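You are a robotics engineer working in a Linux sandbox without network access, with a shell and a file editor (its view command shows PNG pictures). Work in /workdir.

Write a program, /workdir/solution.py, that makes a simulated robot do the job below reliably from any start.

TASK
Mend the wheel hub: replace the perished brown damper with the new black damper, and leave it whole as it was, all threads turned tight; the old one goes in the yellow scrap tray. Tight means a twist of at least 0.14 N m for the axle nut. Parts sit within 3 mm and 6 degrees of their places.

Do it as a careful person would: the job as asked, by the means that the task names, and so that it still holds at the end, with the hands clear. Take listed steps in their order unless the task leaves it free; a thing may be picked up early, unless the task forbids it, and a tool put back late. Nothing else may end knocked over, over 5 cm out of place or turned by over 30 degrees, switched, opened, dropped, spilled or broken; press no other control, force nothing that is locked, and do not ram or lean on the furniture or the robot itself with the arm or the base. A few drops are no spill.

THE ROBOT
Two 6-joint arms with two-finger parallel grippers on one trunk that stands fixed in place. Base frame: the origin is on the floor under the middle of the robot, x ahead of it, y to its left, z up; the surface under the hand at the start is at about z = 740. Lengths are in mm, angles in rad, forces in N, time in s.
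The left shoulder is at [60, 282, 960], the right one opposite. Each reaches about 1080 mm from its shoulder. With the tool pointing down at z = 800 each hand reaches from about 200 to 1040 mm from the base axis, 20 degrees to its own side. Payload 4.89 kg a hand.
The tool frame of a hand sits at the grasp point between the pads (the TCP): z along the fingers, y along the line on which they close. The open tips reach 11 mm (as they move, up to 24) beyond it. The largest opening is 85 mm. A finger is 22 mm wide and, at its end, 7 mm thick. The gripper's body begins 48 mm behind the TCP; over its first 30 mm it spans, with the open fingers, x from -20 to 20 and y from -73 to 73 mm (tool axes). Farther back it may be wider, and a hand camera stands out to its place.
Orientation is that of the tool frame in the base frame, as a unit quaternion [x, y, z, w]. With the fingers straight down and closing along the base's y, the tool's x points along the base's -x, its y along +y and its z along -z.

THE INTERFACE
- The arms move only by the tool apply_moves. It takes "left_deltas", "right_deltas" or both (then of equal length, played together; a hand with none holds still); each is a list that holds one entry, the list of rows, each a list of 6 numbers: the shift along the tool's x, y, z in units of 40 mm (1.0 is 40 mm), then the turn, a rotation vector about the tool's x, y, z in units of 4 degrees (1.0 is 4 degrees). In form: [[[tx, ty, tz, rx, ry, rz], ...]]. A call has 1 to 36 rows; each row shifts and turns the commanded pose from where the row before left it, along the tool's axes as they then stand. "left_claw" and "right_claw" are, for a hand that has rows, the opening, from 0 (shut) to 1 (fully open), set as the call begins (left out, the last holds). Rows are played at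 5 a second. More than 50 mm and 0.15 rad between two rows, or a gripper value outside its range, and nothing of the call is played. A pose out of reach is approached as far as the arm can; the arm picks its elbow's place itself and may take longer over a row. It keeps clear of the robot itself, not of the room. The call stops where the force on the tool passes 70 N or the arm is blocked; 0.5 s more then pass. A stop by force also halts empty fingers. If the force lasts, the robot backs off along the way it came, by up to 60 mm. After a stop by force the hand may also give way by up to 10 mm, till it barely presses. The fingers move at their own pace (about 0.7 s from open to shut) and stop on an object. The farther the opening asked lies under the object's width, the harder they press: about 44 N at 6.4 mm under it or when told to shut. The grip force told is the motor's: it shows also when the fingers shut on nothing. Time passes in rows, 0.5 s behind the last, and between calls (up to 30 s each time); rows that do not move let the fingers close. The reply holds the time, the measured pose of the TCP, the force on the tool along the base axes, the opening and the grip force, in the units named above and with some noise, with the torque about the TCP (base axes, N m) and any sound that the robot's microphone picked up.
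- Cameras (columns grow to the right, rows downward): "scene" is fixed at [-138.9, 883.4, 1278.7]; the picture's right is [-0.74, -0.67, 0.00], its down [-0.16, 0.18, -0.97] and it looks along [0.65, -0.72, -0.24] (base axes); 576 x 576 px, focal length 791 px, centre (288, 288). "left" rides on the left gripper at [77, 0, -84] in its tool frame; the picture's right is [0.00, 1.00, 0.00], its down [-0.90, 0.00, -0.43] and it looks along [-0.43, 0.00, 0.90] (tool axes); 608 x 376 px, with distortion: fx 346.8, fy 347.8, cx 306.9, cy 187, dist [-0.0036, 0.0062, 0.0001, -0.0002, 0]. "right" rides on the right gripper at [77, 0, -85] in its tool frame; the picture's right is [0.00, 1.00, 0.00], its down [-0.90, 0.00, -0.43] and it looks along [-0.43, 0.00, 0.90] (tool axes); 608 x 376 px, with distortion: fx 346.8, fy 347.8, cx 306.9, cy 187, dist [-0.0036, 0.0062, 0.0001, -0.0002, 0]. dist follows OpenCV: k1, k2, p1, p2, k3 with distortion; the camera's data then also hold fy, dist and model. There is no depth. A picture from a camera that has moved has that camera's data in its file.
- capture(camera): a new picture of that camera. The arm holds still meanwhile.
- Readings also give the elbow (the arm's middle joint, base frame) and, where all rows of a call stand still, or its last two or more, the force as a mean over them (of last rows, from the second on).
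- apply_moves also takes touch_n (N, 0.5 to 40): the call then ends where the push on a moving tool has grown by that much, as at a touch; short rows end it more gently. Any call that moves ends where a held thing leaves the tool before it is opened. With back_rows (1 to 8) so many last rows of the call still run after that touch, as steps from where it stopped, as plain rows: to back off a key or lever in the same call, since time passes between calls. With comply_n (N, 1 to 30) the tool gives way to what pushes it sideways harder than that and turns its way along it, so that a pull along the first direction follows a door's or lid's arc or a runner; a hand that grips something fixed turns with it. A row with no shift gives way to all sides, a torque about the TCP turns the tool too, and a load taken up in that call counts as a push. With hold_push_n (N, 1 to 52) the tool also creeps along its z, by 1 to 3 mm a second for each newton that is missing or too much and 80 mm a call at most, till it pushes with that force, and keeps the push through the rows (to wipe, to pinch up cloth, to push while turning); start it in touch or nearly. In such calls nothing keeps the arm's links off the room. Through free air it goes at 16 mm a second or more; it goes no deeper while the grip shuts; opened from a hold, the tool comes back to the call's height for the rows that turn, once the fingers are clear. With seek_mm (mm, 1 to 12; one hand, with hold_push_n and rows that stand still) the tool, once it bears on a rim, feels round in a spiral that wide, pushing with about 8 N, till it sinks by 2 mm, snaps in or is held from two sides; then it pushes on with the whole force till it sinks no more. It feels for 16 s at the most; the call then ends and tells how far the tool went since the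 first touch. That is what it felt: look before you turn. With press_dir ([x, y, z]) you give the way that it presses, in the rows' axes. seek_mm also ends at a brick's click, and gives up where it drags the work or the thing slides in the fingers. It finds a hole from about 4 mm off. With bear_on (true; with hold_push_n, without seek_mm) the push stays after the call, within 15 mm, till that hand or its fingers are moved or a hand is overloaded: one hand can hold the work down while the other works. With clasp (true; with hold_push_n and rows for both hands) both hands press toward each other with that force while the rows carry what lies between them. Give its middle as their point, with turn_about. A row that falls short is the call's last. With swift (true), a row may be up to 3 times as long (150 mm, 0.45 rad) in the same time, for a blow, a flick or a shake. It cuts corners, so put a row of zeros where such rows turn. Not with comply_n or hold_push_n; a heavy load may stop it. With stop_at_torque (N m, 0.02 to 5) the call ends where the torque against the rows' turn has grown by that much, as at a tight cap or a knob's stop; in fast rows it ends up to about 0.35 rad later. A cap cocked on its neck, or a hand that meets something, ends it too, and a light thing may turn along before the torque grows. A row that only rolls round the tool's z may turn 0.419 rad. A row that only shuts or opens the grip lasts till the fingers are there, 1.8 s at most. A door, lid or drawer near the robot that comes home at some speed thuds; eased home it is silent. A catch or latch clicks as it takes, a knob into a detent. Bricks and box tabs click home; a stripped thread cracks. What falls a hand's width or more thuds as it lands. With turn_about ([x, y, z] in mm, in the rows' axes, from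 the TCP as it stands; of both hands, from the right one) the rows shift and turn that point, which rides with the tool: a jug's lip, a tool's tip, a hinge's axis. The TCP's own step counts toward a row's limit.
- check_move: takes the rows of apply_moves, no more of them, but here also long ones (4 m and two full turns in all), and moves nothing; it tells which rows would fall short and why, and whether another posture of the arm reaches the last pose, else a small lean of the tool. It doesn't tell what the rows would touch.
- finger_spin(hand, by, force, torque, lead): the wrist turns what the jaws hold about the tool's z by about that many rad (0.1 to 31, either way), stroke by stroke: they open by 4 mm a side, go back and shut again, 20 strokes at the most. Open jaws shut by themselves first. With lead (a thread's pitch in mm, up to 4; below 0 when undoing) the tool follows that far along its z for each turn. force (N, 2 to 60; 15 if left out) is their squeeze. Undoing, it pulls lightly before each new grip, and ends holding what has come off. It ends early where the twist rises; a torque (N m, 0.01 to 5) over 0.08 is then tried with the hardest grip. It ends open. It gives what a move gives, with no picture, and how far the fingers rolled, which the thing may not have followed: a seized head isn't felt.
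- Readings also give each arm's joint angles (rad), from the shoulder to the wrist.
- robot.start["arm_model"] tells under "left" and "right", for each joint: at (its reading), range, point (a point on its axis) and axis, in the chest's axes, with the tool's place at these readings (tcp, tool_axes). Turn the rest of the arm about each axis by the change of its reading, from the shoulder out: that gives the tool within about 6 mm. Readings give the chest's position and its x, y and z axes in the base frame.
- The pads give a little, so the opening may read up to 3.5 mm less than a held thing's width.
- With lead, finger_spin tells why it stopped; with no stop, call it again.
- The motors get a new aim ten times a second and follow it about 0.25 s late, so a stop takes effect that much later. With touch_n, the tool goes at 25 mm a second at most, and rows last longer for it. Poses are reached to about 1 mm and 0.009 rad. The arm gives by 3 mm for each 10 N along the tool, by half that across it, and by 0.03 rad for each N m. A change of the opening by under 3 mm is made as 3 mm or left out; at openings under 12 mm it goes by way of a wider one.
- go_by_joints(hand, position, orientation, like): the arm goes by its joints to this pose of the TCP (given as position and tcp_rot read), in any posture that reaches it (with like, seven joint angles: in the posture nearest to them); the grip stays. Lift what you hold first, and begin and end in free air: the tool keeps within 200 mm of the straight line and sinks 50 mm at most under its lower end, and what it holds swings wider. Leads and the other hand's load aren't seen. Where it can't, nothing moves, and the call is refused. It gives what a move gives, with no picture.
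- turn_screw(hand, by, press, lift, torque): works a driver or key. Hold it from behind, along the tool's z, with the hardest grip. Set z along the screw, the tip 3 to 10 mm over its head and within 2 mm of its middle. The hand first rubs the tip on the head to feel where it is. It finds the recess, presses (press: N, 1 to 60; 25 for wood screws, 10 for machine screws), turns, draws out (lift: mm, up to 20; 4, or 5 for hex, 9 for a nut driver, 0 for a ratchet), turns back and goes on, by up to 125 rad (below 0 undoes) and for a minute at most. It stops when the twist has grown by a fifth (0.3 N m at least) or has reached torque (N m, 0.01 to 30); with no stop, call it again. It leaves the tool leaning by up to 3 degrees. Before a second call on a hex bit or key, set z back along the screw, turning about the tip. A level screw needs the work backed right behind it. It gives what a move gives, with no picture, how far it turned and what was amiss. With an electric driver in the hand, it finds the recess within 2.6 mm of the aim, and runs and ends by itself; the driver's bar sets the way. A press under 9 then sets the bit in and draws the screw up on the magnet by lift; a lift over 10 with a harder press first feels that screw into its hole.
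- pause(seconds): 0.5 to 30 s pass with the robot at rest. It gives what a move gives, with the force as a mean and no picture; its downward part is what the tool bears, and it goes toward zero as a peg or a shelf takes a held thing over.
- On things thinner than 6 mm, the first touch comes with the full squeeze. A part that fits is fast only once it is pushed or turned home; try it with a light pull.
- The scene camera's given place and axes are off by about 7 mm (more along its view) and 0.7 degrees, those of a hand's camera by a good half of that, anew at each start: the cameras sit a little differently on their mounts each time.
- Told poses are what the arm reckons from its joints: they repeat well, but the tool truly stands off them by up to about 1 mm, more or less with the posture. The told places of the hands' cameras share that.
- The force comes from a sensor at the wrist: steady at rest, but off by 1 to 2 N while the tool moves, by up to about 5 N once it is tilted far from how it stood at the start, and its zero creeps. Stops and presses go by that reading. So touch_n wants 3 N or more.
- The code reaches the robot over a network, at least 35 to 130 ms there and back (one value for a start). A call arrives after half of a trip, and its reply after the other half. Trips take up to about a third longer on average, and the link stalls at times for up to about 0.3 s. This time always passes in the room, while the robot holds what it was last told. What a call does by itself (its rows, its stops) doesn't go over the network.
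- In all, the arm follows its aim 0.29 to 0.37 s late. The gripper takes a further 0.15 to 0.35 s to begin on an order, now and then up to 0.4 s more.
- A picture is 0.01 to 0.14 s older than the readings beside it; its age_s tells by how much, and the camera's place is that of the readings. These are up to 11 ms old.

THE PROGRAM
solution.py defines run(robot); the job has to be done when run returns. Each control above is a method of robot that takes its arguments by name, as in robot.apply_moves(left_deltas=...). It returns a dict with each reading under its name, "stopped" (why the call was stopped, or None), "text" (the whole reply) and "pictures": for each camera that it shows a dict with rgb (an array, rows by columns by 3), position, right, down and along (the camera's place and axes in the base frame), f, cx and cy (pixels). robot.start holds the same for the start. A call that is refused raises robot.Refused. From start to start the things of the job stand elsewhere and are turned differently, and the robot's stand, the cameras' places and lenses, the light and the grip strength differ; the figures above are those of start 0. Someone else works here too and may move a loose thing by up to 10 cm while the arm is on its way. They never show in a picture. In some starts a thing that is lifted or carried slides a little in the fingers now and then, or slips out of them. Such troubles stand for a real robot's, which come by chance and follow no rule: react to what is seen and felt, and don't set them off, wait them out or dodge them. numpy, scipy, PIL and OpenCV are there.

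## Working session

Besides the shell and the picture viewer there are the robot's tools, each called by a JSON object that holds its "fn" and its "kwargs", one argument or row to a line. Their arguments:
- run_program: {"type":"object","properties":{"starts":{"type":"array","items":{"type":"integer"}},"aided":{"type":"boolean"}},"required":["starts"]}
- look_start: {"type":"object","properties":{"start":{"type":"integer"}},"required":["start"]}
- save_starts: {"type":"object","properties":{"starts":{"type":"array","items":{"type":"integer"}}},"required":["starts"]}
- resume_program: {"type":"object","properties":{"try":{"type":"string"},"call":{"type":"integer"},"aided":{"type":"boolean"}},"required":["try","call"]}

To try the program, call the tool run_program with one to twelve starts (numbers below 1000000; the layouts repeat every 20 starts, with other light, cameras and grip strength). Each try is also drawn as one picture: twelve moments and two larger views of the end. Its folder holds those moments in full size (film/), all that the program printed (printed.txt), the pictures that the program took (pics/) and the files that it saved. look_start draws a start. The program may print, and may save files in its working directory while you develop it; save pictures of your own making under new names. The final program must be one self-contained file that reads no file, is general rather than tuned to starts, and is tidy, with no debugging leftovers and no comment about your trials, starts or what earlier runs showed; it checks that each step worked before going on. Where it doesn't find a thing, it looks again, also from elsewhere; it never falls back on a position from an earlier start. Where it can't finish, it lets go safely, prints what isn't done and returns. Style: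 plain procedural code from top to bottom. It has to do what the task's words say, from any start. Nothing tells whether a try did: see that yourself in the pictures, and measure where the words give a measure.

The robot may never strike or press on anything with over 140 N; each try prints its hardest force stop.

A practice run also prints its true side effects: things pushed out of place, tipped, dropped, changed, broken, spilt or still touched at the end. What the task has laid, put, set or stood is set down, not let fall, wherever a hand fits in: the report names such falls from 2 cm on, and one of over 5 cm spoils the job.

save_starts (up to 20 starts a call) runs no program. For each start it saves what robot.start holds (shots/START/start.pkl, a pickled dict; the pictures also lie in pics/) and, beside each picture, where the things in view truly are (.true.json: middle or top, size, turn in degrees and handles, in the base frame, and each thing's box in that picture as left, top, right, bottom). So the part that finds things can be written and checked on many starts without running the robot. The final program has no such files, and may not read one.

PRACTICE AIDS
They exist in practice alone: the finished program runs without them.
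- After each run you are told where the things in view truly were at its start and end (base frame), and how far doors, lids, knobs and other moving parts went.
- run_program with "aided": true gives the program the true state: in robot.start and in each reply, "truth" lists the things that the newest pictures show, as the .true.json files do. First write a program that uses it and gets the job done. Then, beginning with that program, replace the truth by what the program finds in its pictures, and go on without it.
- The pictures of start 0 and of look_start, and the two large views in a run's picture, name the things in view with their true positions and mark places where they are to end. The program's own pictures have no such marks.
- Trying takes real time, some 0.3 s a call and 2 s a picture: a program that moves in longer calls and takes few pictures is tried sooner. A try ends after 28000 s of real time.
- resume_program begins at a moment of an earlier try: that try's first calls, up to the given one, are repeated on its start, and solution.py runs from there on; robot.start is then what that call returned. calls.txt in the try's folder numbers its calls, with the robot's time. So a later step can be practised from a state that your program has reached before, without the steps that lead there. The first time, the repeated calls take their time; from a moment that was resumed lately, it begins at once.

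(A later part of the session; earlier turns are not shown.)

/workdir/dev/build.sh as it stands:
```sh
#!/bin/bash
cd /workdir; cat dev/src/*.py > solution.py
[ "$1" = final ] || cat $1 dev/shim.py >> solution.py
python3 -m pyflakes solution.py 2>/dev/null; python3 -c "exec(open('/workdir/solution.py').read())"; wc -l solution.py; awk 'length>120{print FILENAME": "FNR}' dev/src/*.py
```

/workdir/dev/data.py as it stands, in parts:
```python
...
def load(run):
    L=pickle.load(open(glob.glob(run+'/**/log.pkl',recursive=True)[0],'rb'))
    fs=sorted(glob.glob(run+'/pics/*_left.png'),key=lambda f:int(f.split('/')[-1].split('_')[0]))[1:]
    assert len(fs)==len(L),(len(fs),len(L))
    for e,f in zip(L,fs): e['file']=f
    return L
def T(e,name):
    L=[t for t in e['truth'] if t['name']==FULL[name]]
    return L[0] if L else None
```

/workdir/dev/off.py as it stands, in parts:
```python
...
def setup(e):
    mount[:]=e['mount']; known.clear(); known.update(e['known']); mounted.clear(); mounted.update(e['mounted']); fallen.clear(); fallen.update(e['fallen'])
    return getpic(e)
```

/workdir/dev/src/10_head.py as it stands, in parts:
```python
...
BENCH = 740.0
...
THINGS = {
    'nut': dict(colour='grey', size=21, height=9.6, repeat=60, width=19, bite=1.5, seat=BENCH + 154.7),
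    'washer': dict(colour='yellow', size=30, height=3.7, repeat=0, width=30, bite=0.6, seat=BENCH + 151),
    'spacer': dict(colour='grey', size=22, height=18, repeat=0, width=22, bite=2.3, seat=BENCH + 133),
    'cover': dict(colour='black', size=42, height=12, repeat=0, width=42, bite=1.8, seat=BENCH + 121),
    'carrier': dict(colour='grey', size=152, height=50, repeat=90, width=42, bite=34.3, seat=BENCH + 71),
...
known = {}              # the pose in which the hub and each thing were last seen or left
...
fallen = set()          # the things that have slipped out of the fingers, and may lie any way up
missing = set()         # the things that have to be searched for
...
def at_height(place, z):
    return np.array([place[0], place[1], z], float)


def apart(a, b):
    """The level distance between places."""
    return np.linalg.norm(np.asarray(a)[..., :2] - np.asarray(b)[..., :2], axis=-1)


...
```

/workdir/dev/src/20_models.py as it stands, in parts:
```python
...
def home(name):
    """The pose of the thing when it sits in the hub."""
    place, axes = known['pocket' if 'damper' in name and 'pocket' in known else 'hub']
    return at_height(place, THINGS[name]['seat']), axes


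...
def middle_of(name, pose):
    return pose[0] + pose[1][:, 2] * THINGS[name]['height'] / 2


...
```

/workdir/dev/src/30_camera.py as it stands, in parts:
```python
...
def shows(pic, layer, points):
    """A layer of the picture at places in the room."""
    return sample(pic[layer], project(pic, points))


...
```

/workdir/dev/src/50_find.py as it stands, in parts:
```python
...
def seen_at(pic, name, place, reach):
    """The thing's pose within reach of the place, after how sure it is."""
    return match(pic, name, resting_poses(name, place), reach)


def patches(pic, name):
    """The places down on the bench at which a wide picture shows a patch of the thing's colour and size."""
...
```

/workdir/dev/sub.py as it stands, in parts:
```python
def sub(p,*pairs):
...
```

```bash
cd /workdir; cat dev/src/50_find.py
```

```text
# ---------------------------------------------------------------- finding things

def picture(robot):
    return prepare(robot.capture(camera='left')['pictures']['left'])


def overview(robot, place, height=OVERVIEW):
    """A picture from high over the place, or from as near to it as the arm reaches with ease."""
    farthest = known['hub'][0][0] + LEAFLET if 'hub' in known else np.inf
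    out = np.array([min(place[0] + 30, farthest), place[1]]) - ARM_AXIS
    out *= np.clip(np.linalg.norm(out), 330, 775) / np.linalg.norm(out)
    opening = None if now['left_finger_force'] > 8 else 85
    rise(robot, min(height, OVERVIEW))
    move(robot, at_height(ARM_AXIS + out, height), pointing(0, 15), opening=opening)
    return picture(robot)


def hub_in(pic):
    """Where a grey sprocket most likely stands over a red plate of the hub's size, after how sure that is."""
    places = grid(at_height(camera(pic)[0], 0), 480, 4)
    radius = apart(grid(np.zeros(3), 160, 4), (0, 0))
    corners, beyond, disc = (radius > 80) & (radius < 120), (radius > 135) & (radius < 160), radius < 66
    red = cv2.filter2D(shows(pic, 'red', places + UP * PLATE), -1, corners / corners.sum() - beyond / beyond.sum())
    grey = cv2.filter2D(shows(pic, 'grey', places + UP * SPROCKET), -1, disc / disc.sum())
    score = red * grey ** 3
    return score.max(), at_height(places.reshape(-1, 3)[score.argmax()], BENCH)


def stencil(pic, colour):
    """The picture with nothing in it but the outline of one colour."""
    return dict(pic, image=np.dstack([60 + 100 * cv2.GaussianBlur(pic[colour], (0, 0), 1)] * 3))


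def calibrate(pics, place, axes):
    """Fits the hub's pose and the camera's seat on its mount to pictures from several sides."""
    def posed(values):
        return place + at_height(values, 0), turn_by(UP * values[2]) @ axes, values[3:]

    values, _ = fit([(stencil(pic, 'red'), SHAPES['plate']) for pic in pics], posed,
                    (8, 8, 5, 4, 4, 4, 0.05, 0.05, 0.05), (18, 16, 12, 8, 5))
    values, share = fit([(pic, SHAPES[part]) for pic in pics for part in ('plate', 'stack')], posed,
                        (8, 8, 5, 4, 4, 4, 0.3, 0.3, 0.3), (7, 6, 6, 5, 5, 4, 4, 3, 3, 2, 2), values)
    if share > 0.6:
        mount[:] = values[3:]
        known['hub'] = posed(values)[:2]
    return share > 0.6


def find_hub(robot):
    """Looks for the hub from high up, then measures it from above and from both sides."""
    for over in ((570, 160), (420, 300), (780, 20), (620, 430), (500, -120), (600, 120)):
        score, place = hub_in(overview(robot, over, BENCH + 490))
        if score < 0.04:
            continue
        pics = [overview(robot, place, BENCH + 370)]
        place = at_height(hub_in(pics[0])[1], THINGS['carrier']['seat'])
        score, (place, axes) = match(pics[0], 'carrier', [(place, turn_by(UP * yaw)) for yaw in range(-44, 46, 2)],
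                                     24, (5, 5, 5, 0.01, 0.01, 5))
        if score < 0.7 * SURE:
            continue
        for ahead, height, yaw, pitch in ((27, 12, 0, 24), (0, 0, 85, 0), (0, 0, -85, 0), (0, -10, 0, 0)):
            move(robot, at_height(place + [ahead, 0, 0], TRAVEL + height), pointing(yaw, pitch))
            pics.append(picture(robot))
        if calibrate(pics, at_height(place, BENCH), axes):
            mounted.update(STACK)
            known.update({name: home(name) for name in STACK})
            return
    raise RuntimeError('the hub was not found')


def find_pocket(robot):
    """Picks out, in the open hub, the pocket that holds the brown damper."""
    for offset, yaw, pitch in ((27, 0, 24), (0, 60, 0), (0, -60, 0)):
        travel(robot, at_height(known['hub'][0] + [offset, 0, 0], TRAVEL), pointing(yaw, pitch), 85)
        pic = picture(robot)
        scores = [match(pic, 'old damper', [pocket], 0)[0] for pocket in pockets()]
        if max(scores) > max(0.3, 1.5 * sorted(scores)[-2]):
            known['pocket'] = known['old damper'] = pockets()[int(np.argmax(scores))]
            mounted.add('old damper')
            return
    raise RuntimeError('no brown damper was seen in the hub')


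def free_spot(robot, name, first=(-170, 30)):
    """A place on the bare bench with room for the thing and the fingers, by choice at this offset from the hub."""
    room = max(THINGS[name]['size'] / 2, THINGS[name]['width'] / 2 + 22)
    for offset in (first, (-170, 0), (-120, -180), (-40, -340)):
        wish = known['hub'][0] + at_height(offset, 0)
        places = grid(wish, 180, 3)
        bare = cv2.medianBlur((shows(overview(robot, wish), 'green', places) > 0.5).astype(np.uint8), 3)
        clear = 3 * cv2.distanceTransform(np.pad(bare, 1), cv2.DIST_L2, 5)[1:-1, 1:-1]
        clear *= apart(places, known['hub'][0]) > 122 + room
        merit = 10 * np.minimum(clear, room) - apart(places, wish)
        if clear.flat[merit.argmax()] > 0.85 * room:
            return places.reshape(-1, 3)[merit.argmax()]
    raise RuntimeError('there is no free place for the ' + name)


def seen_at(pic, name, place, reach):
    """The thing's pose within reach of the place, after how sure it is."""
    return match(pic, name, resting_poses(name, place), reach)


def patches(pic, name):
    """The places down on the bench at which a wide picture shows a patch of the thing's colour and size."""
    hub, thing = known['hub'][0], THINGS[name]
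    places = grid(at_height(camera(pic)[0] + [60, 0, 0], BENCH + 0.7 * thing['height']), 420, 3)
    mask = sample(unexplained(pic, name), project(pic, places))
    spots = cv2.GaussianBlur(mask, (0, 0), thing['size'] / 12) - cv2.GaussianBlur(mask, (0, 0), thing['size'] / 3)
    near = (apart(places, hub) < 300) & (places[..., 0] > hub[0] - 200) & (name in fallen)
    spots *= near | (cv2.GaussianBlur(shows(pic, 'green', places), (0, 0), 8 + thing['size'] / 6) > 0.2)
    spots *= ~in_leaflet(places + UP * 20) & (apart(places, hub) > 74) & (apart(places, ARM_AXIS) < 1080)
    peaks = (spots > 0.15) & (spots == cv2.dilate(spots, np.ones((thing['size'] // 3,) * 2)))
    return places[peaks][np.argsort(-spots[peaks])[:8]]


def sightings(pic, name):
    """The places at which a wide picture may show the thing, the likeliest first."""
    hub = known['hub'][0]
    found = [seen_at(pic, name, place, 8 + THINGS[name]['size'] / 5) for place in patches(pic, name)]
    if name in fallen and apart(camera(pic)[0], hub) < 150:
        found += [seen_at(pic, name, home(name)[0], 0)]
        found += [seen_at(pic, name, at_height(place, BENCH), 20) for place in ring(50, 8, hub, 22)]
    likely = []
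    for score, pose in sorted(found, key=lambda entry: -entry[0]):
        place = middle_of(name, pose)
        if score > 0.6 * SURE and all(apart(place, other) > 15 for other in likely):
            likely.append(place)
    return likely[:3]


def search(robot, name):
    """Looks over the bench from one place after another; yields each pose of the thing that a second view bears out."""
    hub = known['hub'][0]
    offsets = ((-70, -170), (-40, 200), (-170, 0), (60, -300), (-170, -330), (-150, 330), (40, 20), (-40, -480))
    places = [hub + at_height(offset, 0) for offset in offsets]
    if name in known:
        places = sorted([known[name][0]] + places, key=lambda place: apart(place, known[name][0]))
    for over in places:
        pic = overview(robot, over)
        for place in sightings(pic, name):
            aside = 60 if place[1] > hub[1] else -60
            score, pose = seen_at(overview(robot, place + [0, aside, 0]), name, place, 6 + THINGS[name]['size'] / 6)
            if score > (0.7 * SURE if name in fallen else SURE):
                yield pose


def find(robot, name):
    missing.add(name)
    pose = next(search(robot, name), None)
    if pose is None:
        raise RuntimeError('the ' + name + ' was not found')
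    known[name] = pose
    missing.discard(name)
```

```bash
cd /workdir; cat dev/src/60_handle.py
```

```text
# ---------------------------------------------------------------- picking up

def crowding(name, tcp, axes, width, pic=None):
    """How badly the open hand at this pose would meet the hub, the other things, or what else the picture shows."""
    end, half, hub = tip(width), width / 2 + 6, known['hub'][0]
    tips = np.array([[x, side * (half + y), end] for x in (-12, 0, 12) for y in (0, 8, 15) for side in (-1, 1)])
    body = [[x, y, end - 42] for x in (-21, 0, 21) for y in (-74, -60, -45, 45, 60, 74)]
    body += [[x, y, -46] for x in (-21, 0, 21) for y in range(-40, 41, 10)]
    body += [[x, y, -80] for x in (55, 70, 90) for y in (-20, 0, 20)]
    body += [[x, y, z] for radius, z in ((38, -85), (42, -130), (60, -200)) for x, y in ring(radius, 8)]
    points = tcp + np.vstack([tips, body]) @ axes.T
    blocks = [(hub, radius, top) for radius, top in hub_steps()] + [(bolt, 5, PLATE + 6) for bolt in bolts()]
    blocks += [(known[other][0], THINGS[other]['size'] / 2, known[other][0][2] + THINGS[other]['height'])
               for other in THINGS if other in known and other != name and other not in mounted]
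    hits = [(apart(points, middle) < radius + 3) & (points[:, 2] < top) for middle, radius, top in blocks]
    met = sum(hit.any() + 4 * hit[len(tips):].any() for hit in hits + [in_leaflet(points)])
    if pic is None or lowest(name, known[name]) > BENCH + 2:
        return 3 * met
    under = points * [1, 1, 0] + UP * BENCH
    taken = (shows(pic, 'seen', under) - shows(pic, 'green', under)) * (points[:, 2] < BENCH + 22)
    return 3 * met + 3 * max(taken[:len(tips)].mean() - 0.15, 0) + taken[len(tips):].max()


def righting(name, up):
    """The pitch that brings a thing with this up in the tool's axes nearest to upright, and the tilt that is left."""
    period = 180 if name in REVERSIBLE else 360
    pitch = wrap(np.degrees(np.arctan2(up[0], -up[2])) - 30, period) + 30
    return np.clip(pitch, *PITCH_RANGE), abs(pitch - np.clip(pitch, *PITCH_RANGE))


def grip_point(name, ahead, width, axes):
    """Where the TCP goes to grip the thing with the tool turned like this, its finger tips just off the ground."""
    thing, (place, own) = THINGS[name], known[name]
    tips = place + own @ [ahead, 0, thing['bite'] + 4 if tilt_of(own) < 45 else thing['height'] / 2] + 4 * axes[:, 2]
    slope = axes[2, 0] + 1e-6
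    lack = max(lowest(name, known[name]) + 0.6 + 11 * abs(slope) + (width / 2 + 13) * abs(axes[2, 1]) - tips[2], 0)
    slide = np.clip(lack / slope, -8, 8) * (abs(slope) > 0.2)
    return tips + slide * axes[:, 0] + UP * (lack - slide * slope) - tip(width) * axes[:, 2]


def best_grip(name, pic=None, shunned=()):
    """The tool's pose and the width for taking the thing as it lies, and whether it can be fitted in that grip."""
    thing, (place, own) = THINGS[name], known[name]
    if 'damper' in name:
        options = [(180, 8, 50, 0), (0, 8, 50, 0.8), (90, 0, 23, 2), (-90, 0, 23, 2)]
    elif name == 'nut':
        options = [(turn, 0, 19, 0) if turn % 60 else (turn, 0, 22, 1) for turn in range(0, 360, 30)]
    else:
        options = [(turn, 0, thing['width'], 0) for turn in range(0, 360, 15)]
    grips = []
    for turn, ahead, width, awkward in options:
        across = own @ pointing(turn)[:, 1]
        level = np.cross(UP, across) + 1e-6
        level /= np.linalg.norm(level)
        for pitch in (0,) if name in mounted else (0, 20, 40) if pic is None else (0, 20, 40, -35, -50):
            axes = leaning(place) @ np.c_[level, across, np.cross(level, across)] @ turn_by([0, pitch, 0])
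            tcp = grip_point(name, ahead, width, axes)
            fits = width == thing['width'] and tilt_of(axes @ DOWN) < 3 and tilt_of(own) < 3
            if name == 'new damper':
                fits = fits and abs(wrist_angle(home(name)[0], home(name)[1] @ pointing(turn))) < 160
            cost = awkward + 1.5 * (not fits) + abs(yaw_of(axes @ DOWN)) / 200 + abs(pitch) / 60
            cost += 20 * across[2] ** 2 + (name != 'old damper') * righting(name, own[:, 2] @ axes)[1] / 20
            cost += 20 * (abs(wrist_angle(tcp, axes)) > 164 - abs(pitch) / 2) + crowding(name, tcp, axes, width, pic)
            cost += 3 * sum(np.trace(axes.T @ other) > 2.7 for other in shunned)
            grips.append((cost, tcp, axes, width, fits))
    return min(grips, key=lambda entry: entry[0])[1:]


def note(name, pose):
    """Notes where the thing is, and whether it sits in the hub."""
    (place, axes), (seat, seat_axes), repeat = pose, home(name), THINGS[name]['repeat']
    known[name] = pose
    mounted.discard(name)
    if apart(place, seat) < 3.5 and tilt_of(axes) < 6:
        known[name] = at_height(seat, place[2]), axes
        turned = name in KEYED and abs(wrap(yaw_of(axes) - yaw_of(seat_axes), repeat)) > 5
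        if name == 'nut' or (place[2] < seat[2] + 3 and not turned):
            mounted.add(name)


def hover(robot, name, pic=None, shunned=()):
    tcp, axes, width, _ = best_grip(name, pic, shunned)
    return travel(robot, tcp - axes[:, 2] * min(70, TRAVEL - tcp[2]), axes, width + 12)


def perched(pic, name, pose):
    """The thing's pose near this one if it rests on something unknown, after how sure that is."""
    middle = middle_of(name, pose)
    ray = camera(pic)[0] - middle
    tilts = [turn_by([x, y, 0]) @ pose[1] for x, y in [(0, 0), *ring(12, 6), *ring(26, 10)]]
    poses = [(middle + ray * lift / ray[2] - axes[:, 2] * THINGS[name]['height'] / 2, axes)
             for lift in range(0, 20, 4) for axes in tilts]
    score, other = match(pic, name, poses, 7, (3, 3, 2, 6, 6, 6))
    differs = middle_of(name, other)[2] > middle[2] + 2.5 or tilt_of(other[1] @ pose[1].T) > 7
    return (score - 0.03) * differs, other


def look_closely(robot, name):
    """Looks at the thing from just over where it should be; gives the picture if it is there."""
    if not hover(robot, name):
        return None
    pic = picture(robot)
    score, pose = seen_at(pic, name, middle_of(name, known[name]), 4 if name in mounted else 14)
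    if apart(middle_of(name, pose), known['hub'][0]) > 8:
        if name in fallen and score > 0.3 * SURE:
            score, pose = max((score, pose), perched(pic, name, pose), key=lambda entry: entry[0])
        rival = LOOK_ALIKES.get(name)
        if rival and rival not in mounted and seen_at(pic, rival, middle_of(name, pose), 6)[0] > score + 0.05:
            return None
    if score < (0.7 * SURE if name in mounted else SURE):
        return None
    note(name, pose)
    return pic


def locate(robot, name):
    """Ends with the open hand over the thing, and gives the picture that shows it there."""
    pic = look_closely(robot, name) if name not in missing else None
    if pic is not None:
        return pic
    if name in mounted:
        mounted.discard(name)
        fallen.add(name)
    for _ in range(2):
        for pose in search(robot, name):
            note(name, pose)
            pic = look_closely(robot, name)
            if pic is not None:
                missing.discard(name)
                return pic
        fallen.add(name)
    raise RuntimeError('the ' + name + ' was not found')


def take(robot, name, pic, shunned):
    """Grips the thing under the hand. Gives its pose in the tool's frame and the grip's kind, or None."""
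    tcp, axes, width, fits = best_grip(name, pic, shunned)
    shunned.append(axes)
    before = tcp - axes[:, 2] * (min(THINGS[name]['height'] + 8, 30) if fits else 45)
    if not (hover(robot, name, pic, shunned[:-1]) and move(robot, before, axes, 20)):
        return None
    aim(robot, tcp, axes, touch_n=6)
    if now['stopped']:
        shift(robot, UP * 1.5)
    if tool()[0][2] - tcp[2] > 0.6 * (THINGS[name]['height'] - THINGS[name]['bite']) + 1:
        return None
    score, (place, own) = match(picture(robot), name, [known[name]], 2)
    if name in mounted:
        place, own = known[name]
    elif score < 0.7 * SURE or apart(place, known[name][0]) > (3 if fits else 5):
        return None
    grip(robot, 0)
    if not holding(width):
        grip(robot, width + 12)
        return None
    if fits:
        fallen.discard(name)
    tcp, axes = tool()
    off_middle = (middle_of(name, (place, own)) - tcp) @ axes[:, 1]
    return dict(place=(place - tcp) @ axes - [0, off_middle, 0], axes=axes.T @ own, width=width, fits=fits)


# ---------------------------------------------------------------- carrying and setting down

def held_pose(held):
    tcp, axes = tool()
    return tcp + axes @ held['place'], axes @ held['axes']


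def hand_for(held, place, own):
    """The tool's pose that gives the held thing this pose."""
    axes = own @ held['axes'].T
    return place - axes @ held['place'], axes


def still_held(robot, name, held):
    """Whether the thing is still in the fingers; if not, it is to be looked for, first of all under the hand."""
    if holding(held['width']):
        return True
    known[name] = at_height(tool()[0], BENCH), np.eye(3)
    fallen.add(name)
    missing.add(name)
    grip(robot, held['width'] + 12)
    return False


def carry(robot, name, held, place, own):
    """Lifts the held thing clear and brings its foot to a place; tells whether it is still held.

    A damper stays low where its way does not lead past the axle, and is then turned away from the hub."""
    (start, before), (tcp, axes), hub = tool(), hand_for(held, *lying(name, own, place)), known['hub'][0]
    start = start - 40 * before[:, 2] * (tilt_of(before @ DOWN) > 10)
    low = 'damper' in name and held['fits'] and ((np.array([start, tcp]) - hub) @ home(name)[1][:, 0] > 40).all()
    height = (HUB_FACE + 24 if low else AXLE_TOP + 16) + tcp[2] - place[2]
    inward = apart(start, hub) > apart(tcp, hub)
    up, over = at_height(start, height), at_height(tcp, height)
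    turning = [(up, axes, 30) if inward else (over, before, 30)] if low else []
    mounted.discard(name)
    for goal, turned, step in [(start, before, 20), (up, before, 20), *turning, (over, axes, 30), (tcp, axes, 40)]:
        if not is_at(goal, turned):
            move(robot, goal, turned, step)
        if not still_held(robot, name, held):
            return False
    return True


def check_grip(robot, name, held):
    """Looks whether the thing has slid in the fingers, and notes how it sits now."""
    pic, (place, own), (tcp, axes) = picture(robot), held_pose(held), tool()
    squash = np.array([1, now['left_gripper_width'] / 52 if 'damper' in name else 1, 1])
    steady, unmoved = match(pic, name, [(place, own * squash)], 0)
    turns = range(-12, 13, 2) if THINGS[name]['repeat'] else [0]
    score, pose = match(pic, name, [(place - UP * sag, turn_by(UP * turn) @ own * squash)
                                    for sag in (0, 3, 6, 9) for turn in turns], 6, (3, 3, 3, 1, 1, 5))
    if steady > score - 0.06 and apart(unmoved[0], place) < 1.5:
        score, pose = steady, unmoved
    if score > 0.7 * SURE:
        change = pose[1] / squash @ own.T
        if tilt_of(change) < 3:
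            change = turn_by(UP * yaw_of(change) * bool(THINGS[name]['repeat']))
        held.update(place=(pose[0] - tcp) @ axes, axes=axes.T @ change @ own)


def let_go(robot, name, held, level):
    pose = held_pose(held)
    yaw = yaw_of(pose[1]) if THINGS[name]['repeat'] else 0
    known[name] = at_height(middle_of(name, pose), level), turn_by(UP * yaw)
    grip(robot, held['width'] + 12)
    shift(robot, UP * 40, 20)


def lower(robot, name, held, level):
    """Lowers the held thing until it bears on something; gives how far it then is over the level."""
    force = 10 if name == 'carrier' or level > PLATE else 4
    shift(robot, UP * (level - 6 - lowest(name, held_pose(held))), 3, touch_n=force)
    return lowest(name, held_pose(held)) - level


def put_down(robot, name, held, spot):
    """Sets the held thing on the bench, as nearly upright as the hand can pitch."""
    pitch = righting(name, held['axes'][:, 2])[0]
    ways = [pointing(yaw, pitch) @ held['axes'] for yaw in ((90, -90) if abs(pitch) > 10 else (0, 60, -60))]
    own = min(ways, key=lambda way: crowding(name, *hand_for(held, *lying(name, way, spot)), held['width']))
    if carry(robot, name, held, spot + UP * (20 if held['fits'] else 45), own):
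        lower(robot, name, held, BENCH)
        if still_held(robot, name, held):
            let_go(robot, name, held, BENCH)


def tray_is_there(robot):
    return match(picture(robot), 'tray', [known['tray']], 8)[0] > 0.85 * SURE


def put_in_tray(robot, name, held):
    """Sets the held thing on the tray's floor, following the tray if it is moved; tells whether the hand is free."""
    for _ in range(4):
        place, axes = known['tray']
        own = leaning(place) @ pointing(wrap(yaw_of(axes) + 90, 180)) @ held['axes']
        if not carry(robot, name, held, at_height(place, BENCH + 60), own):
            return True
        low = tray_is_there(robot) and lower(robot, name, held, TRAY_FLOOR) < 15
        if not still_held(robot, name, held):
            return True
        if low and tray_is_there(robot):
            let_go(robot, name, held, TRAY_FLOOR)
            return True
        find(robot, 'tray')
    return False


def put_in_hub(robot, name, held):
    """Slides the held thing onto the axle or into its pocket; tells whether the hand is free."""
    (seat, axes), repeat = home(name), THINGS[name]['repeat']
    mouth = AXLE_TOP if name in STACK else HUB_FACE
    level = THREAD_START if name == 'nut' else seat[2]
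    yaw, hand_yaw = yaw_of(held_pose(held)[1]), yaw_of(axes @ held['axes'].T @ DOWN)
    own = turn_by(UP * (yaw_of(axes) + wrap(hand_yaw, repeat) - hand_yaw if name in KEYED else yaw))
    for _ in range(3):
        if not carry(robot, name, held, at_height(seat, mouth + (16 if name in STACK else 24)), own):
            return True
        check_grip(robot, name, held)
        aim(robot, *hand_for(held, at_height(seat, mouth + 5), own), touch_n=6)
        if lower(robot, name, held, level) > 4 and holding(held['width']):
            feel_home(robot, name, held, level)
        if not still_held(robot, name, held):
            return True
        if held_pose(held)[0][2] < level + 4:
            let_go(robot, name, held, level)
            note(name, (at_height(seat, level), known[name][1]))
            return True
    return False


def feel_home(robot, name, held, level):
    """Feels for the way in with a thing that has come to bear too high."""
    if name == 'carrier' and held_pose(held)[0][2] < level + 24:
        for angle in (6, -12, 18, -24, 12):
            roll(robot, angle, 1, hold_push_n=10)
            if held_pose(held)[0][2] < level + 4 or not holding(held['width']):
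                return
    else:
        play(robot, np.zeros((3, 6)), hold_push_n=12, seek_mm=5)
        if holding(held['width']) and held_pose(held)[0][2] > level + 4:
            shift(robot, UP * 4)
            lower(robot, name, held, level)


# ---------------------------------------------------------------- the axle nut

def grip_nut(robot, yaw, foot):
    """Grips the nut on the axle across its flats."""
    nut = THINGS['nut']
    tcp = at_height(known['hub'][0], foot + nut['bite'] + tip(nut['width']) + 0.4)
    if now['left_gripper_width'] < 28:
        grip(robot, 30)
    roll(robot, wrist_angle(tcp, pointing(yaw)) - wrist_angle(*tool()))
    aim(robot, tcp, pointing(yaw))
    grip(robot, 0)
    if not holding(nut['width']):
        raise RuntimeError('the nut is not between the fingers')


def stroke_range(flats):
    """The lowest yaw at which the hand fits flats at this yaw, and how far the wrist can turn up from it."""
    zero = wrist_angle(known['hub'][0], pointing(0))
    low = flats + 60 * np.ceil((-163 - zero - flats) / 60)
    return low, 60 * np.floor((164 - zero - low) / 60)


def pulls_free(robot):
    """Whether the nut follows a light pull."""
    return shift(robot, UP * 6, 2, touch_n=6) and now['left_wrist_force'][2] > -4


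def unscrew(robot):
    """Turns the nut off its thread, stroke by stroke, and ends holding it."""
    foot = known['nut'][0][2]
    if foot < THINGS['nut']['seat'] + 1:
        roll(robot, 8, 1)
    low, span = stroke_range(yaw_of(tool()[1] @ DOWN))
    for _ in range(16):
        if foot > THREAD_START - 1.2 and (pulls_free(robot) or not holding(THINGS['nut']['width'])):
            return
        grip_nut(robot, low, foot)
        roll(robot, span)
        foot = min(foot + LEAD * span / 360, THREAD_START)
    raise RuntimeError('the nut does not come off')


def start_thread(robot):
    """Turns the nut back and then forward under a light push until it holds; gives how far it has gone on."""
    low, span = stroke_range(yaw_of(known['nut'][1]) + 30)
    for _ in range(5):
        grip_nut(robot, low + span - 120, THREAD_START)
        roll(robot, 120, 8, hold_push_n=4)
        roll(robot, -240, 8, hold_push_n=4)
        if not pulls_free(robot):
            return 240
        shift(robot, -UP * 8, 2, touch_n=5)
    raise RuntimeError('the nut does not catch its thread')


def twist_borne(robot):
    """Tries the nut with the fingers, a degree at a time; gives the twist that it bore, in N m."""
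    locate(robot, 'nut')
    rest = now['left_moment'][2]
    grip_nut(robot, wrap(yaw_of(known['nut'][1]) + 30, 60) - 0.5, known['nut'][0][2])
    twist = 0
    for _ in range(10):
        roll(robot, -1)
        twist = max(twist, now['left_moment'][2] - rest)
        if twist > TWIST:
            break
    grip(robot, 31)
    return twist


def tighten(robot):
    """Runs the nut down in long strokes while it is sure to be loose, then turns it tight and tries it."""
    turned = start_thread(robot)
    low, span = stroke_range(yaw_of(tool()[1] @ DOWN))
    loose = 360 * ((THREAD_START - THINGS['nut']['seat']) / LEAD - 0.8)
    while turned + 60 < loose:
        angle = min(span, 60 * ((loose - turned) // 60))
        grip_nut(robot, low + span, THREAD_START - LEAD * turned / 360)
        roll(robot, -angle)
        turned += angle
    foot = THREAD_START - LEAD * turned / 360
    for _ in range(5):
        grip_nut(robot, wrap(yaw_of(tool()[1] @ DOWN), 60), foot)
        now.update(robot.finger_spin(hand='left', by=12, force=30, lead=LEAD, torque=TWIST))
        shift(robot, UP * 30, 15)
        twist, foot = twist_borne(robot), known['nut'][0][2]
        if twist > 0.85 * TWIST:
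            if foot > THINGS['nut']['seat'] + 2:
                raise RuntimeError('the nut is tight but stands too high')
            return
    raise RuntimeError('the nut does not come tight')
```

```bash
cd /workdir; cat dev/src/70_job.py; cat dev/shim.py dev/x_drop.py
```

```text
# ---------------------------------------------------------------- the job

def has_arrived(name, goal):
    place = middle_of(name, known[name])
    if goal == 'bench':
        return apart(place, known['hub'][0]) > 110 + THINGS[name]['size'] / 2 and tilt_of(known[name][1]) < 3
    return inside('tray', place, (58, 48)) if goal == 'tray' else name in mounted


def bring(robot, name, goal):
    """Brings the thing to the bench, the tray or the hub, and goes on until a picture shows it there.

    A thing that lies toppled or badly for the hand is first stood on a free place."""
    shunned, spots = [], {'bench': free_spot(robot, name, STACK[name])} if goal == 'bench' else {}
    for _ in range(16):
        pic = locate(robot, name)
        if has_arrived(name, goal):
            fallen.discard(name)
            return
        stop = goal if goal == 'tray' or best_grip(name, pic, shunned)[3] else 'aside'
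        if stop == 'aside' and stop not in spots:
            spots[stop] = free_spot(robot, name)
            continue
        held = take(robot, name, pic, shunned)
        if held is None:
            shift(robot, -40 * tool()[1][:, 2], 20)
            continue
        if name == 'nut' and name in mounted:
            unscrew(robot)
        if stop in spots:
            put_down(robot, name, held, spots[stop])
        elif not (put_in_tray if goal == 'tray' else put_in_hub)(robot, name, held):
            put_down(robot, name, held, free_spot(robot, name))
        shunned.clear()
    raise RuntimeError('the ' + name + ' does not get to the ' + goal)


def stand_clear(robot):
    """Opens the hand, after setting down whatever it holds, and takes it up out of the way."""
    if now['left_finger_force'] > 8 and now['left_gripper_width'] > 5:
        shift(robot, UP * (BENCH - tool()[0][2]), 5, touch_n=8)
        grip(robot, now['left_gripper_width'] + 12)
    rise(robot, OVERVIEW, 30)


def run(robot):
    for memory in (now, known, mounted, fallen, missing):
        memory.clear()
    mount[:] = 0
    now.update(robot.start)
    steps = [('find the hub', find_hub, ())]
    steps += [('find the ' + name, find, (name,)) for name in ('new damper', 'tray')]
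    steps += [('take off the ' + name, bring, (name, 'bench')) for name in STACK]
    steps += [('find the old damper', find_pocket, ())]
    steps += [('put the old damper in the tray', bring, ('old damper', 'tray'))]
    steps += [('fit the ' + name, bring, (name, 'hub')) for name in ['new damper', *reversed(STACK)]]
    steps += [('tighten the nut', tighten, ())]
    try:
        shift(robot, [430, -520, 1180] - tool('right')[0], hand='right')
        while steps:
            _, step, arguments = steps[0]
            step(robot, *arguments)
            steps.pop(0)
        print('The hub is mended and its nut is tight.')
    except (RuntimeError, robot.Refused) as trouble:
        print(f'Stopped: {trouble}. Not done: {", ".join(step[0] for step in steps)}.')
    stand_clear(robot)


# ---- dev shim
import pickle, sys, traceback, time as _time
_FULL={'nut':'axle nut','washer':'thick washer','spacer':'axle spacer','cover':'dust cover','carrier':'sprocket carrier','old damper':'perished brown damper','new damper':'black damper','tray':'yellow scrap tray'}
_LOG=[]; _F=[]; _EV=[]
def _w(s):
    _F[0].write('%6.1f %s\n'%(now.get('t',0),s)); _F[0].flush()
def _stack():
    f=sys._getframe(2); o=[]; nm=''
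    while f and f.f_code.co_name!='run':
        if not f.f_code.co_name.startswith('_') and f.f_code.co_name not in('play','picture','<lambda>'):
            o.append(f.f_code.co_name)
            if isinstance(f.f_locals.get('name'),str): nm=f.f_locals['name']
        f=f.f_back
    return '>'.join(o[::-1]),nm
def _tr(n):
    L=[t for t in now.get('truth') or [] if t['name']==_FULL.get(n)]
    return 'T%s z%s y%.0f t%.0f'%(L[0]['centre'][:2],L[0]['foot_top_z'][0],L[0]['yaw'],L[0]['tilt']) if L else 'T-'
class _R:
    def __init__(s,r): s.r=r; s.start=r.start; s.Refused=r.Refused
    def __getattr__(s,k):
        def _call(**kw):
            st,nm=_stack(); r=getattr(s.r,k)(**kw)
            if k=='capture':
                now['truth']=r.get('truth')
                _LOG.append(dict(tag=st+' '+nm,name=nm,p=tool()[0],R=tool()[1],w=now['left_gripper_width'],truth=r.get('truth'),t=now['t'],mount=mount.copy(),known=dict(known),mounted=set(mounted),fallen=set(fallen)))
                pickle.dump(_LOG,open('log.pkl','wb')); _w('PIC %d %s %s'%(len(_LOG)-1,st,nm))
            else:
                now.update(r); p,R=tool()
                ex='; '.join(l for l in r['text'].split('\n') if not l.startswith(('left_','right_','chest','t:','left joints','right joints')))
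                _w('%s [%s] p%s y%.0f w%.1f g%.0f F%s Mz%.2f %s %s'%(st,nm,p.round(1),yaw_of(R@DOWN),r['left_gripper_width'],r['left_finger_force'],r['left_wrist_force'],r['left_moment'][2],_tr(nm or 'nut'),ex[:200]))
                if 'left the tool' in (r['stopped'] or ''): _EV.append('%.0f SLIP %s %s %s'%(now['t'],nm,(p-known['hub'][0]).round(),_tr(nm)))
            return r
        return _call
def _wrapf(n,fmt):
    f=globals()[n]
    def _g(*a,**k):
        t0=_time.process_time(); r=f(*a,**k); s=fmt(a,r,sys._getframe(1).f_code.co_name)
        if s: _w('   %s %s (%.1fs)'%(n,s,_time.process_time()-t0))
        return r
    globals()[n]=_g
def _fm(a,r,c): return c not in('seen_at','sightings') and '%s %.2f %s y%.1f t%.1f %s'%(a[1],r[0],r[1][0].round(1),yaw_of(r[1][1]),tilt_of(r[1][1]),_tr(a[1]))
def _ev(n):
    f=globals()[n]
    def _g(*a,**k):
        _EV.append('%.0f %s %s'%(now['t'],n,a[1] if len(a)>1 else '')); return f(*a,**k)
    globals()[n]=_g
_wrapf('match',_fm); _wrapf('seen_at',_fm)
_wrapf('sightings',lambda a,r,c:'%s %s'%(a[1],np.round(r).tolist())); _wrapf('hub_in',lambda a,r,c:'%.3f %s'%r)
_wrapf('calibrate',lambda a,r,c:'%s %s %s'%(r,known.get('hub',[0])[0],mount.round(2))); _wrapf('free_spot',lambda a,r,c:'%s %s'%(a[1],(r-known['hub'][0]).round()))
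_wrapf('twist_borne',lambda a,r,c:_EV.append('twist %.2f'%r) or '%.2f'%r)
for _n in ('search','feel_home','stand_up'):
    if _n in globals(): _ev(_n)
_run=run
def run(robot):
    _F[:]=[open('log.txt','w')]; _LOG.clear(); _EV.clear()
    try: _run(_R(robot))
    except Exception: print(traceback.format_exc()[-900:])
    print('t',now['t'],'; '.join(_EV)[-600:])
# ---- practice only: drop things on purpose and recover them
def _drop(robot,name,rng):
    global righting
    pic=locate(robot,name); keep=righting; wild=rng.random()<(.8 if name!='washer' else 0)
    if wild and name not in mounted and (name=='cover' or rng.random()<.3): righting=lambda n,up:(0,0 if up[0]<-.3 else 70)
    held=take(robot,name,pic,[]); righting=keep
    if held is None: shift(robot,UP*40); return False
    hub=known['hub'][0]; w=np.array(STACK.get(name,(-110,-150)),float); w*=rng.uniform(150 if wild else 30,220)/np.linalg.norm(w)
    mounted.discard(name); rise(robot,TRAVEL)
    move(robot,at_height(hub[:2]+w,TRAVEL),pointing(90*np.sign(w[1]) if wild else 0,rng.uniform(45,78) if wild else 0))
    if wild and np.linalg.norm(w)>150: shift(robot,-UP*90)
    grip(robot,held['width']+20); still_held(robot,name,held); return True
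def run(robot):
    for memory in (now, known, mounted, fallen, missing): memory.clear()
    mount[:]=0; missing.add('new damper'); now.update(robot.start)
    rng=np.random.default_rng(int(np.asarray(now['pictures']['left']['rgb']).sum()))
    shift(robot, [430, -520, 1180] - tool('right')[0], hand='right'); find_hub(robot); find(robot,'new damper'); find(robot,'tray')
    def trial(name,goal,n):
        for _ in range(n):
            t=now['t']
            try:
                if not _drop(robot,name,rng): continue
                t=now['t']; overview(robot,known[name][0]); a=_tr(name); c=len(_LOG)
                STACK.setdefault(name,(-120,-180)); bring(robot,name,goal); print('%.0f'%t,name[:3],'#%d'%c,a.split('] ')[-1],'>','%.0fs'%(now['t']-t),_tr(name).split(' ')[-1],end=' | ')
            except RuntimeError as e: print('%.0f'%t,'#%d'%c,a,'FAIL',e,end=' | '); stand_clear(robot); known.pop(name); break
            finally:
                if 'damper' in name: STACK.pop(name,None)
    for name in list(STACK):
        bring(robot,name,'bench'); trial(name,'bench',{'carrier':0,'washer':1}.get(name,2))
    find_pocket(robot); trial('old damper','tray',1); trial('new damper','bench',2); _EV.clear()
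```

```bash
cd /workdir/dev; cat > e6.py <<'E'
from sub import sub
sub('src/20_models.py', "return at_height(place, THINGS[name]['seat']), axes", "return at_height(place, THINGS[name].get('seat', BENCH)), axes")
E
cat sub.py; python3 e6.py; cat off.py; cat t_s2.py; cat lg.py; ls ../runs | tail -20
```

```text
def sub(p,*pairs):
    p='/workdir/dev/src/'+p; s=open(p).read()
    for a,b in zip(pairs[::2],pairs[1::2]):
        if isinstance(a,tuple):
            i=s.index(a[0]); j=s.index(a[1],i) if a[1] else len(s); s=s[:i]+b+s[j:]
        else:
            assert s.count(a)==1,(p,a,s.count(a)); s=s.replace(a,b)
    open(p,'w').write(s)
import sys,glob,time; sys.path.insert(0,'/workdir/dev')
from data import *
for f in sorted(glob.glob('/workdir/dev/src/*.py')): exec(compile(open(f).read(),f,'exec'))
np.set_printoptions(suppress=True,linewidth=200,precision=2)
FULL.update({'old damper':FULL['old'],'new damper':FULL['new']})
def getpic(e):
    now.update(left_position=e['p'],left_tcp_rot=Rotation.from_matrix(e['R']).as_quat(),left_gripper_width=e['w'])
    return prepare(loadpic(e['file']))
def tpose(e,n):
    t=T(e,n)
    if t is None: return None
    return np.array([*t['centre'][:2],t['foot_top_z'][0]]),turn_by(UP*(t['yaw']+(90 if n=='carrier' else 0)))
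def draw(pic,name,pose,im=None,col=(255,0,0),k=2):
    if im is None: im=cv2.resize((255*(pic['rgb']/255.)**.7).astype(np.uint8),None,fx=k,fy=k,interpolation=cv2.INTER_CUBIC)
    _,uv,_=outline_in(pic,SHAPES[name],*pose)
    for (u,v),s in zip(uv,sample(pic['seen'],uv)): cv2.circle(im,(int(round((u+.5)*k-.5)),int(round((v+.5)*k-.5))),0 if k<3 else 1,col if s>.99 else (0,0,255),-1)
    return im
def crop(pic,im,place,r=70,k=2,txt=''):
    u,v=(project(pic,place)*k).round().astype(int); r*=k
    c=cv2.getRectSubPix(im,(2*r,2*r),(float(u),float(v))); cv2.putText(c,txt,(2,12),0,.42,(255,255,0),1); return c
def sheet(ims,n,f='/tmp/m.png'):
    ims=ims+[ims[0]*0]*(-len(ims)%n)
    Image.fromarray(np.vstack([np.hstack(ims[i:i+n]) for i in range(0,len(ims),n)])).save(f)
def setup(e):
    mount[:]=e['mount']; known.clear(); known.update(e['known']); mounted.clear(); mounted.update(e['mounted']); fallen.clear(); fallen.update(e['fallen'])
    return getpic(e)
exec(open('/workdir/dev/off.py').read())
import inspect
from multiprocessing import Pool
src=open('/workdir/dev/src/50_find.py').read(); a=src.index('def sightings'); exec(src[a:src.index('def search')].replace('likely.append(place)','likely.append(np.r_[place,score,tilt_of(pose[1])])').replace('[:3]',''))
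def job(d):
    out=[]; cnt={}
    for i,e in enumerate(load(d)):
        n=e['name']; first=e['tag'].startswith('trial>overview')
        if not first and not ('search>overview' in e['tag'] and n in e['fallen']): continue
        cnt[n]=cnt.get(n,0)+1
        if not first and (cnt[n]%int(sys.argv[2]) or cnt[n]>40): continue
        pic=setup(e); missing.clear(); missing.add(n); fallen.clear(); fallen.add(n); t=T(e,n); t0=time.time(); S=sightings(pic,n); h=known['hub'][0]
        tr=[s for s in S if t and apart(s,t['centre'])<12]; fa=[s for s in S if not(t and apart(s,t['centre'])<12)]
        vis=t and shows(pic,'seen',np.array(t['centre'])+np.array([[0,0,0],[15,15,0],[-15,-15,0],[15,-15,0],[-15,15,0]])).min()>.9
        out.append(('%s#%d %s'%(d[-2:],i,n[:3]),'t%d'%t['tilt'] if vis else '-',tr[0][3] if tr else 0,tr[0][4] if tr else 0,fa[0][3] if fa else 0,(fa[0][:3]-h).round().astype(int).tolist()+[int(fa[0][4])] if fa else '',time.time()-t0))
    return out
if __name__=='__main__':
    cv2.setNumThreads(1); R=sum(Pool(2).map(job,sorted(glob.glob('/workdir/runs/%s_*'%sys.argv[1]))),[])
    for r in R:
        if (r[1]!='-' and r[2]<.5) or r[4]>.36: print('%s %s T%.2f t%.0f F%.2f %s'%r[:6])
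    print(len(R),'time',np.mean([r[6] for r in R]).round(1),max(r[6] for r in R))
import sys,re
# lg.py run t0 t1 [regex] : compact log
d,t0,t1=sys.argv[1],float(sys.argv[2]),float(sys.argv[3]); rx=sys.argv[4] if len(sys.argv)>4 else '.'
for l in open('/workdir/runs/%s/log.txt'%d):
    try: t=float(l.split()[0])
    except: continue
    if t0<=t<=t1 and re.search(rx,l):
        l=re.sub(r'stopped in row (\d+) \(left hand\): ',r'!\1 ',l).replace('the force on the tool changed by as','touch#').split('#')[0]
        l=l.replace('bring>','').replace('locate>','').replace('trial>','').replace('.0,',',').replace('.0]',']').replace('.0 ',' ').replace(', ',',')
        l=re.sub(r' \[[a-z ]*\]','',l); print(re.sub(r' +',' ',l).strip()[:190])
013_start23
013_start25
013_start26
013_start27
013_start28
013_start29
013_start30
013_start32
013_start33
014_start41
014_start44
014_start47
014_start52
015_start47
016_start41
016_start44
016_start47
016_start52
016_start55
016_start58Traceback (most recent call last):
  File "/workdir/dev/e6.py", line 2, in <module>
    sub('src/20_models.py', "return at_height(place, THINGS[name]['seat']), axes", "return at_height(place, THINGS[name].get('seat', BENCH)), axes")
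    ~~~^^^^^^^^^^^^^^^^^^^^^^^^^^^^^^^^^^^^^^^^^^^^^^^^^^^^^^^^^^^^^^^^^^^^^^^^^^^^^^^^^^^^^^^^^^^^^^^^^^^^^^^^^^^^^^^^^^^^^^^^^^^^^^^^^^^^^^^^^^^^^
  File "/workdir/dev/sub.py", line 2, in sub
    p='/workdir/dev/src/'+p; s=open(p).read()
                               ~~~~^^^
FileNotFoundError: [Errno 2] No such file or directory: '/workdir/dev/src/src/20_models.py'
```

```bash
cd /workdir/dev; sed -i "s#src/20_models#20_models#" e6.py; python3 e6.py; cat data.py; cat > t_find.py <<'E'
exec(open('/workdir/dev/off.py').read())
from multiprocessing import Pool
def job(d):
    out=[]
    for i,e in enumerate(load(d)):
        n=e['name']
        if n not in('tray','new damper') or 'search' not in e['tag'] or n in e['fallen']: continue
        pic=setup(e); missing.clear(); missing.add(n); fallen.clear(); t=T(e,n); t0=time.time()
        if 'pocket' in known and 'carrier' not in mounted and 'old damper' not in known: known.pop('pocket')
        F=[seen_at(pic,n,p,8+THINGS[n]['size']/5) for p in patches(pic,n)]
        tr=[s for s,p in F if t and apart(middle_of(n,p),t['centre'])<12]; fa=[s for s,p in F if not(t and apart(middle_of(n,p),t['centre'])<25)]
        r=THINGS[n]['size']/2.4
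        vis=shows(pic,'seen',np.array(t['centre'])+np.array([[0,0,0],[r,r,0],[-r,-r,0],[r,-r,0],[-r,r,0]])).mean() if t else 0
        out.append('%s#%d %s v%.1f T%.2f F%.2f %.1fs'%(d[-11:],i,n[:3],vis,max(tr+[0]),max(fa+[0]),time.time()-t0))
    return out
if __name__=='__main__':
    cv2.setNumThreads(1)
    for o in Pool(2).map(job,sorted(glob.glob('/workdir/runs/%s_*'%sys.argv[1]))): print(' | '.join(x[9:] for x in o))
E
python3 t_find.py '01[36]'
```

```text
import glob, json, pickle, numpy as np
from PIL import Image
FULL={'nut':'axle nut','washer':'thick washer','spacer':'axle spacer','cover':'dust cover','carrier':'sprocket carrier','old':'perished brown damper','new':'black damper','tray':'yellow scrap tray'}
def loadpic(f):
    d=json.load(open(f[:-4]+'.json')); d={k:(np.array(v) if isinstance(v,list) else v) for k,v in d.items()}
    d['rgb']=np.array(Image.open(f).convert('RGB')); return d
def load(run):
    L=pickle.load(open(glob.glob(run+'/**/log.pkl',recursive=True)[0],'rb'))
    fs=sorted(glob.glob(run+'/pics/*_left.png'),key=lambda f:int(f.split('/')[-1].split('_')[0]))[1:]
    assert len(fs)==len(L),(len(fs),len(L))
    for e,f in zip(L,fs): e['file']=f
    return L
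def T(e,name):
    L=[t for t in e['truth'] if t['name']==FULL[name]]
    return L[0] if L else None
20#27 tra v0.8 T0.78 F0.00 0.2s | 20#28 tra v1.0 T0.71 F0.00 0.2s | 20#35 new v1.0 T0.52 F0.20 0.7s | 20#36 new v1.0 T0.59 F0.05 0.6s
21#31 tra v1.0 T0.78 F0.00 0.2s | 21#32 tra v1.0 T0.81 F0.00 0.2s | 21#39 new v1.0 T0.68 F0.00 0.4s | 21#40 new v1.0 T0.50 F0.00 0.8s
22#27 tra v1.0 T0.76 F0.00 0.2s | 22#28 tra v1.0 T0.82 F0.00 0.2s | 22#35 new v1.0 T0.66 F0.00 0.3s | 22#36 new v1.0 T0.52 F0.14 1.0s
23#33 tra v1.0 T0.72 F0.00 0.2s | 23#34 tra v1.0 T0.79 F0.00 0.3s | 23#41 new v1.0 T0.66 F0.00 0.5s | 23#42 new v1.0 T0.63 F0.16 0.9s
25#27 tra v1.0 T0.75 F0.00 0.2s | 25#28 tra v1.0 T0.78 F0.00 0.2s | 25#35 new v1.0 T0.46 F0.00 0.2s | 25#36 new v1.0 T0.56 F0.23 0.7s
26#29 tra v0.6 T0.78 F0.00 0.2s | 26#30 tra v1.0 T0.78 F0.00 0.2s | 26#37 new v1.0 T0.63 F0.00 0.2s | 26#38 new v1.0 T0.44 F0.12 0.4s
27#27 tra v1.0 T0.73 F0.00 0.2s | 27#28 tra v1.0 T0.78 F0.00 0.2s | 27#35 new v1.0 T0.73 F0.00 0.4s | 27#36 new v1.0 T0.55 F0.01 0.7s

29#29 tra v1.0 T0.76 F0.00 0.2s | 29#30 tra v0.9 T0.77 F0.00 0.2s | 29#37 new v1.0 T0.70 F0.02 0.6s | 29#38 new v1.0 T0.49 F0.00 0.4s | 29#42 new v1.0 T0.73 F0.00 0.5s | 29#43 new v1.0 T0.52 F0.01 0.4s
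30#27 tra v0.8 T0.74 F0.00 0.2s | 30#28 tra v1.0 T0.74 F0.00 0.2s | 30#35 new v1.0 T0.55 F0.24 0.7s | 30#36 new v1.0 T0.55 F0.01 0.6s
32#27 tra v1.0 T0.79 F0.00 0.2s | 32#28 tra v1.0 T0.79 F0.00 0.2s | 32#35 new v1.0 T0.72 F0.00 0.4s | 32#36 new v1.0 T0.64 F0.10 0.7s
33#27 tra v1.0 T0.82 F0.00 0.3s | 33#28 tra v1.0 T0.83 F0.00 0.2s | 33#35 new v1.0 T0.67 F0.00 0.2s | 33#36 new v1.0 T0.61 F0.12 1.2s
41#6 new v1.0 T0.67 F0.00 0.3s | 41#7 new v1.0 T0.63 F0.01 0.9s | 41#8 tra v1.0 T0.75 F0.00 0.3s
44#6 new v1.0 T0.61 F0.00 0.4s | 44#7 new v1.0 T0.65 F0.14 0.9s | 44#8 tra v1.0 T0.74 F0.00 0.3s
47#6 new v1.0 T0.69 F0.00 0.4s | 47#7 new v1.0 T0.67 F0.01 0.5s | 47#8 tra v1.0 T0.72 F0.00 0.2s
52#6 new v1.0 T0.69 F0.01 0.5s | 52#7 new v1.0 T0.63 F0.07 0.7s | 52#8 tra v1.0 T0.79 F0.00 0.2s
55#6 new v1.0 T0.70 F0.00 0.3s | 55#7 new v1.0 T0.54 F0.26 1.0s | 55#8 tra v1.0 T0.57 F0.00 0.2s
58#6 new v1.0 T0.62 F0.14 0.9s | 58#7 new v1.0 T0.45 F0.00 0.7s | 58#8 tra v0.8 T0.76 F0.00 0.2s
```

```bash
cd /workdir; dev/build.sh dev/x_drop.py
```

```text
1292 solution.py
```

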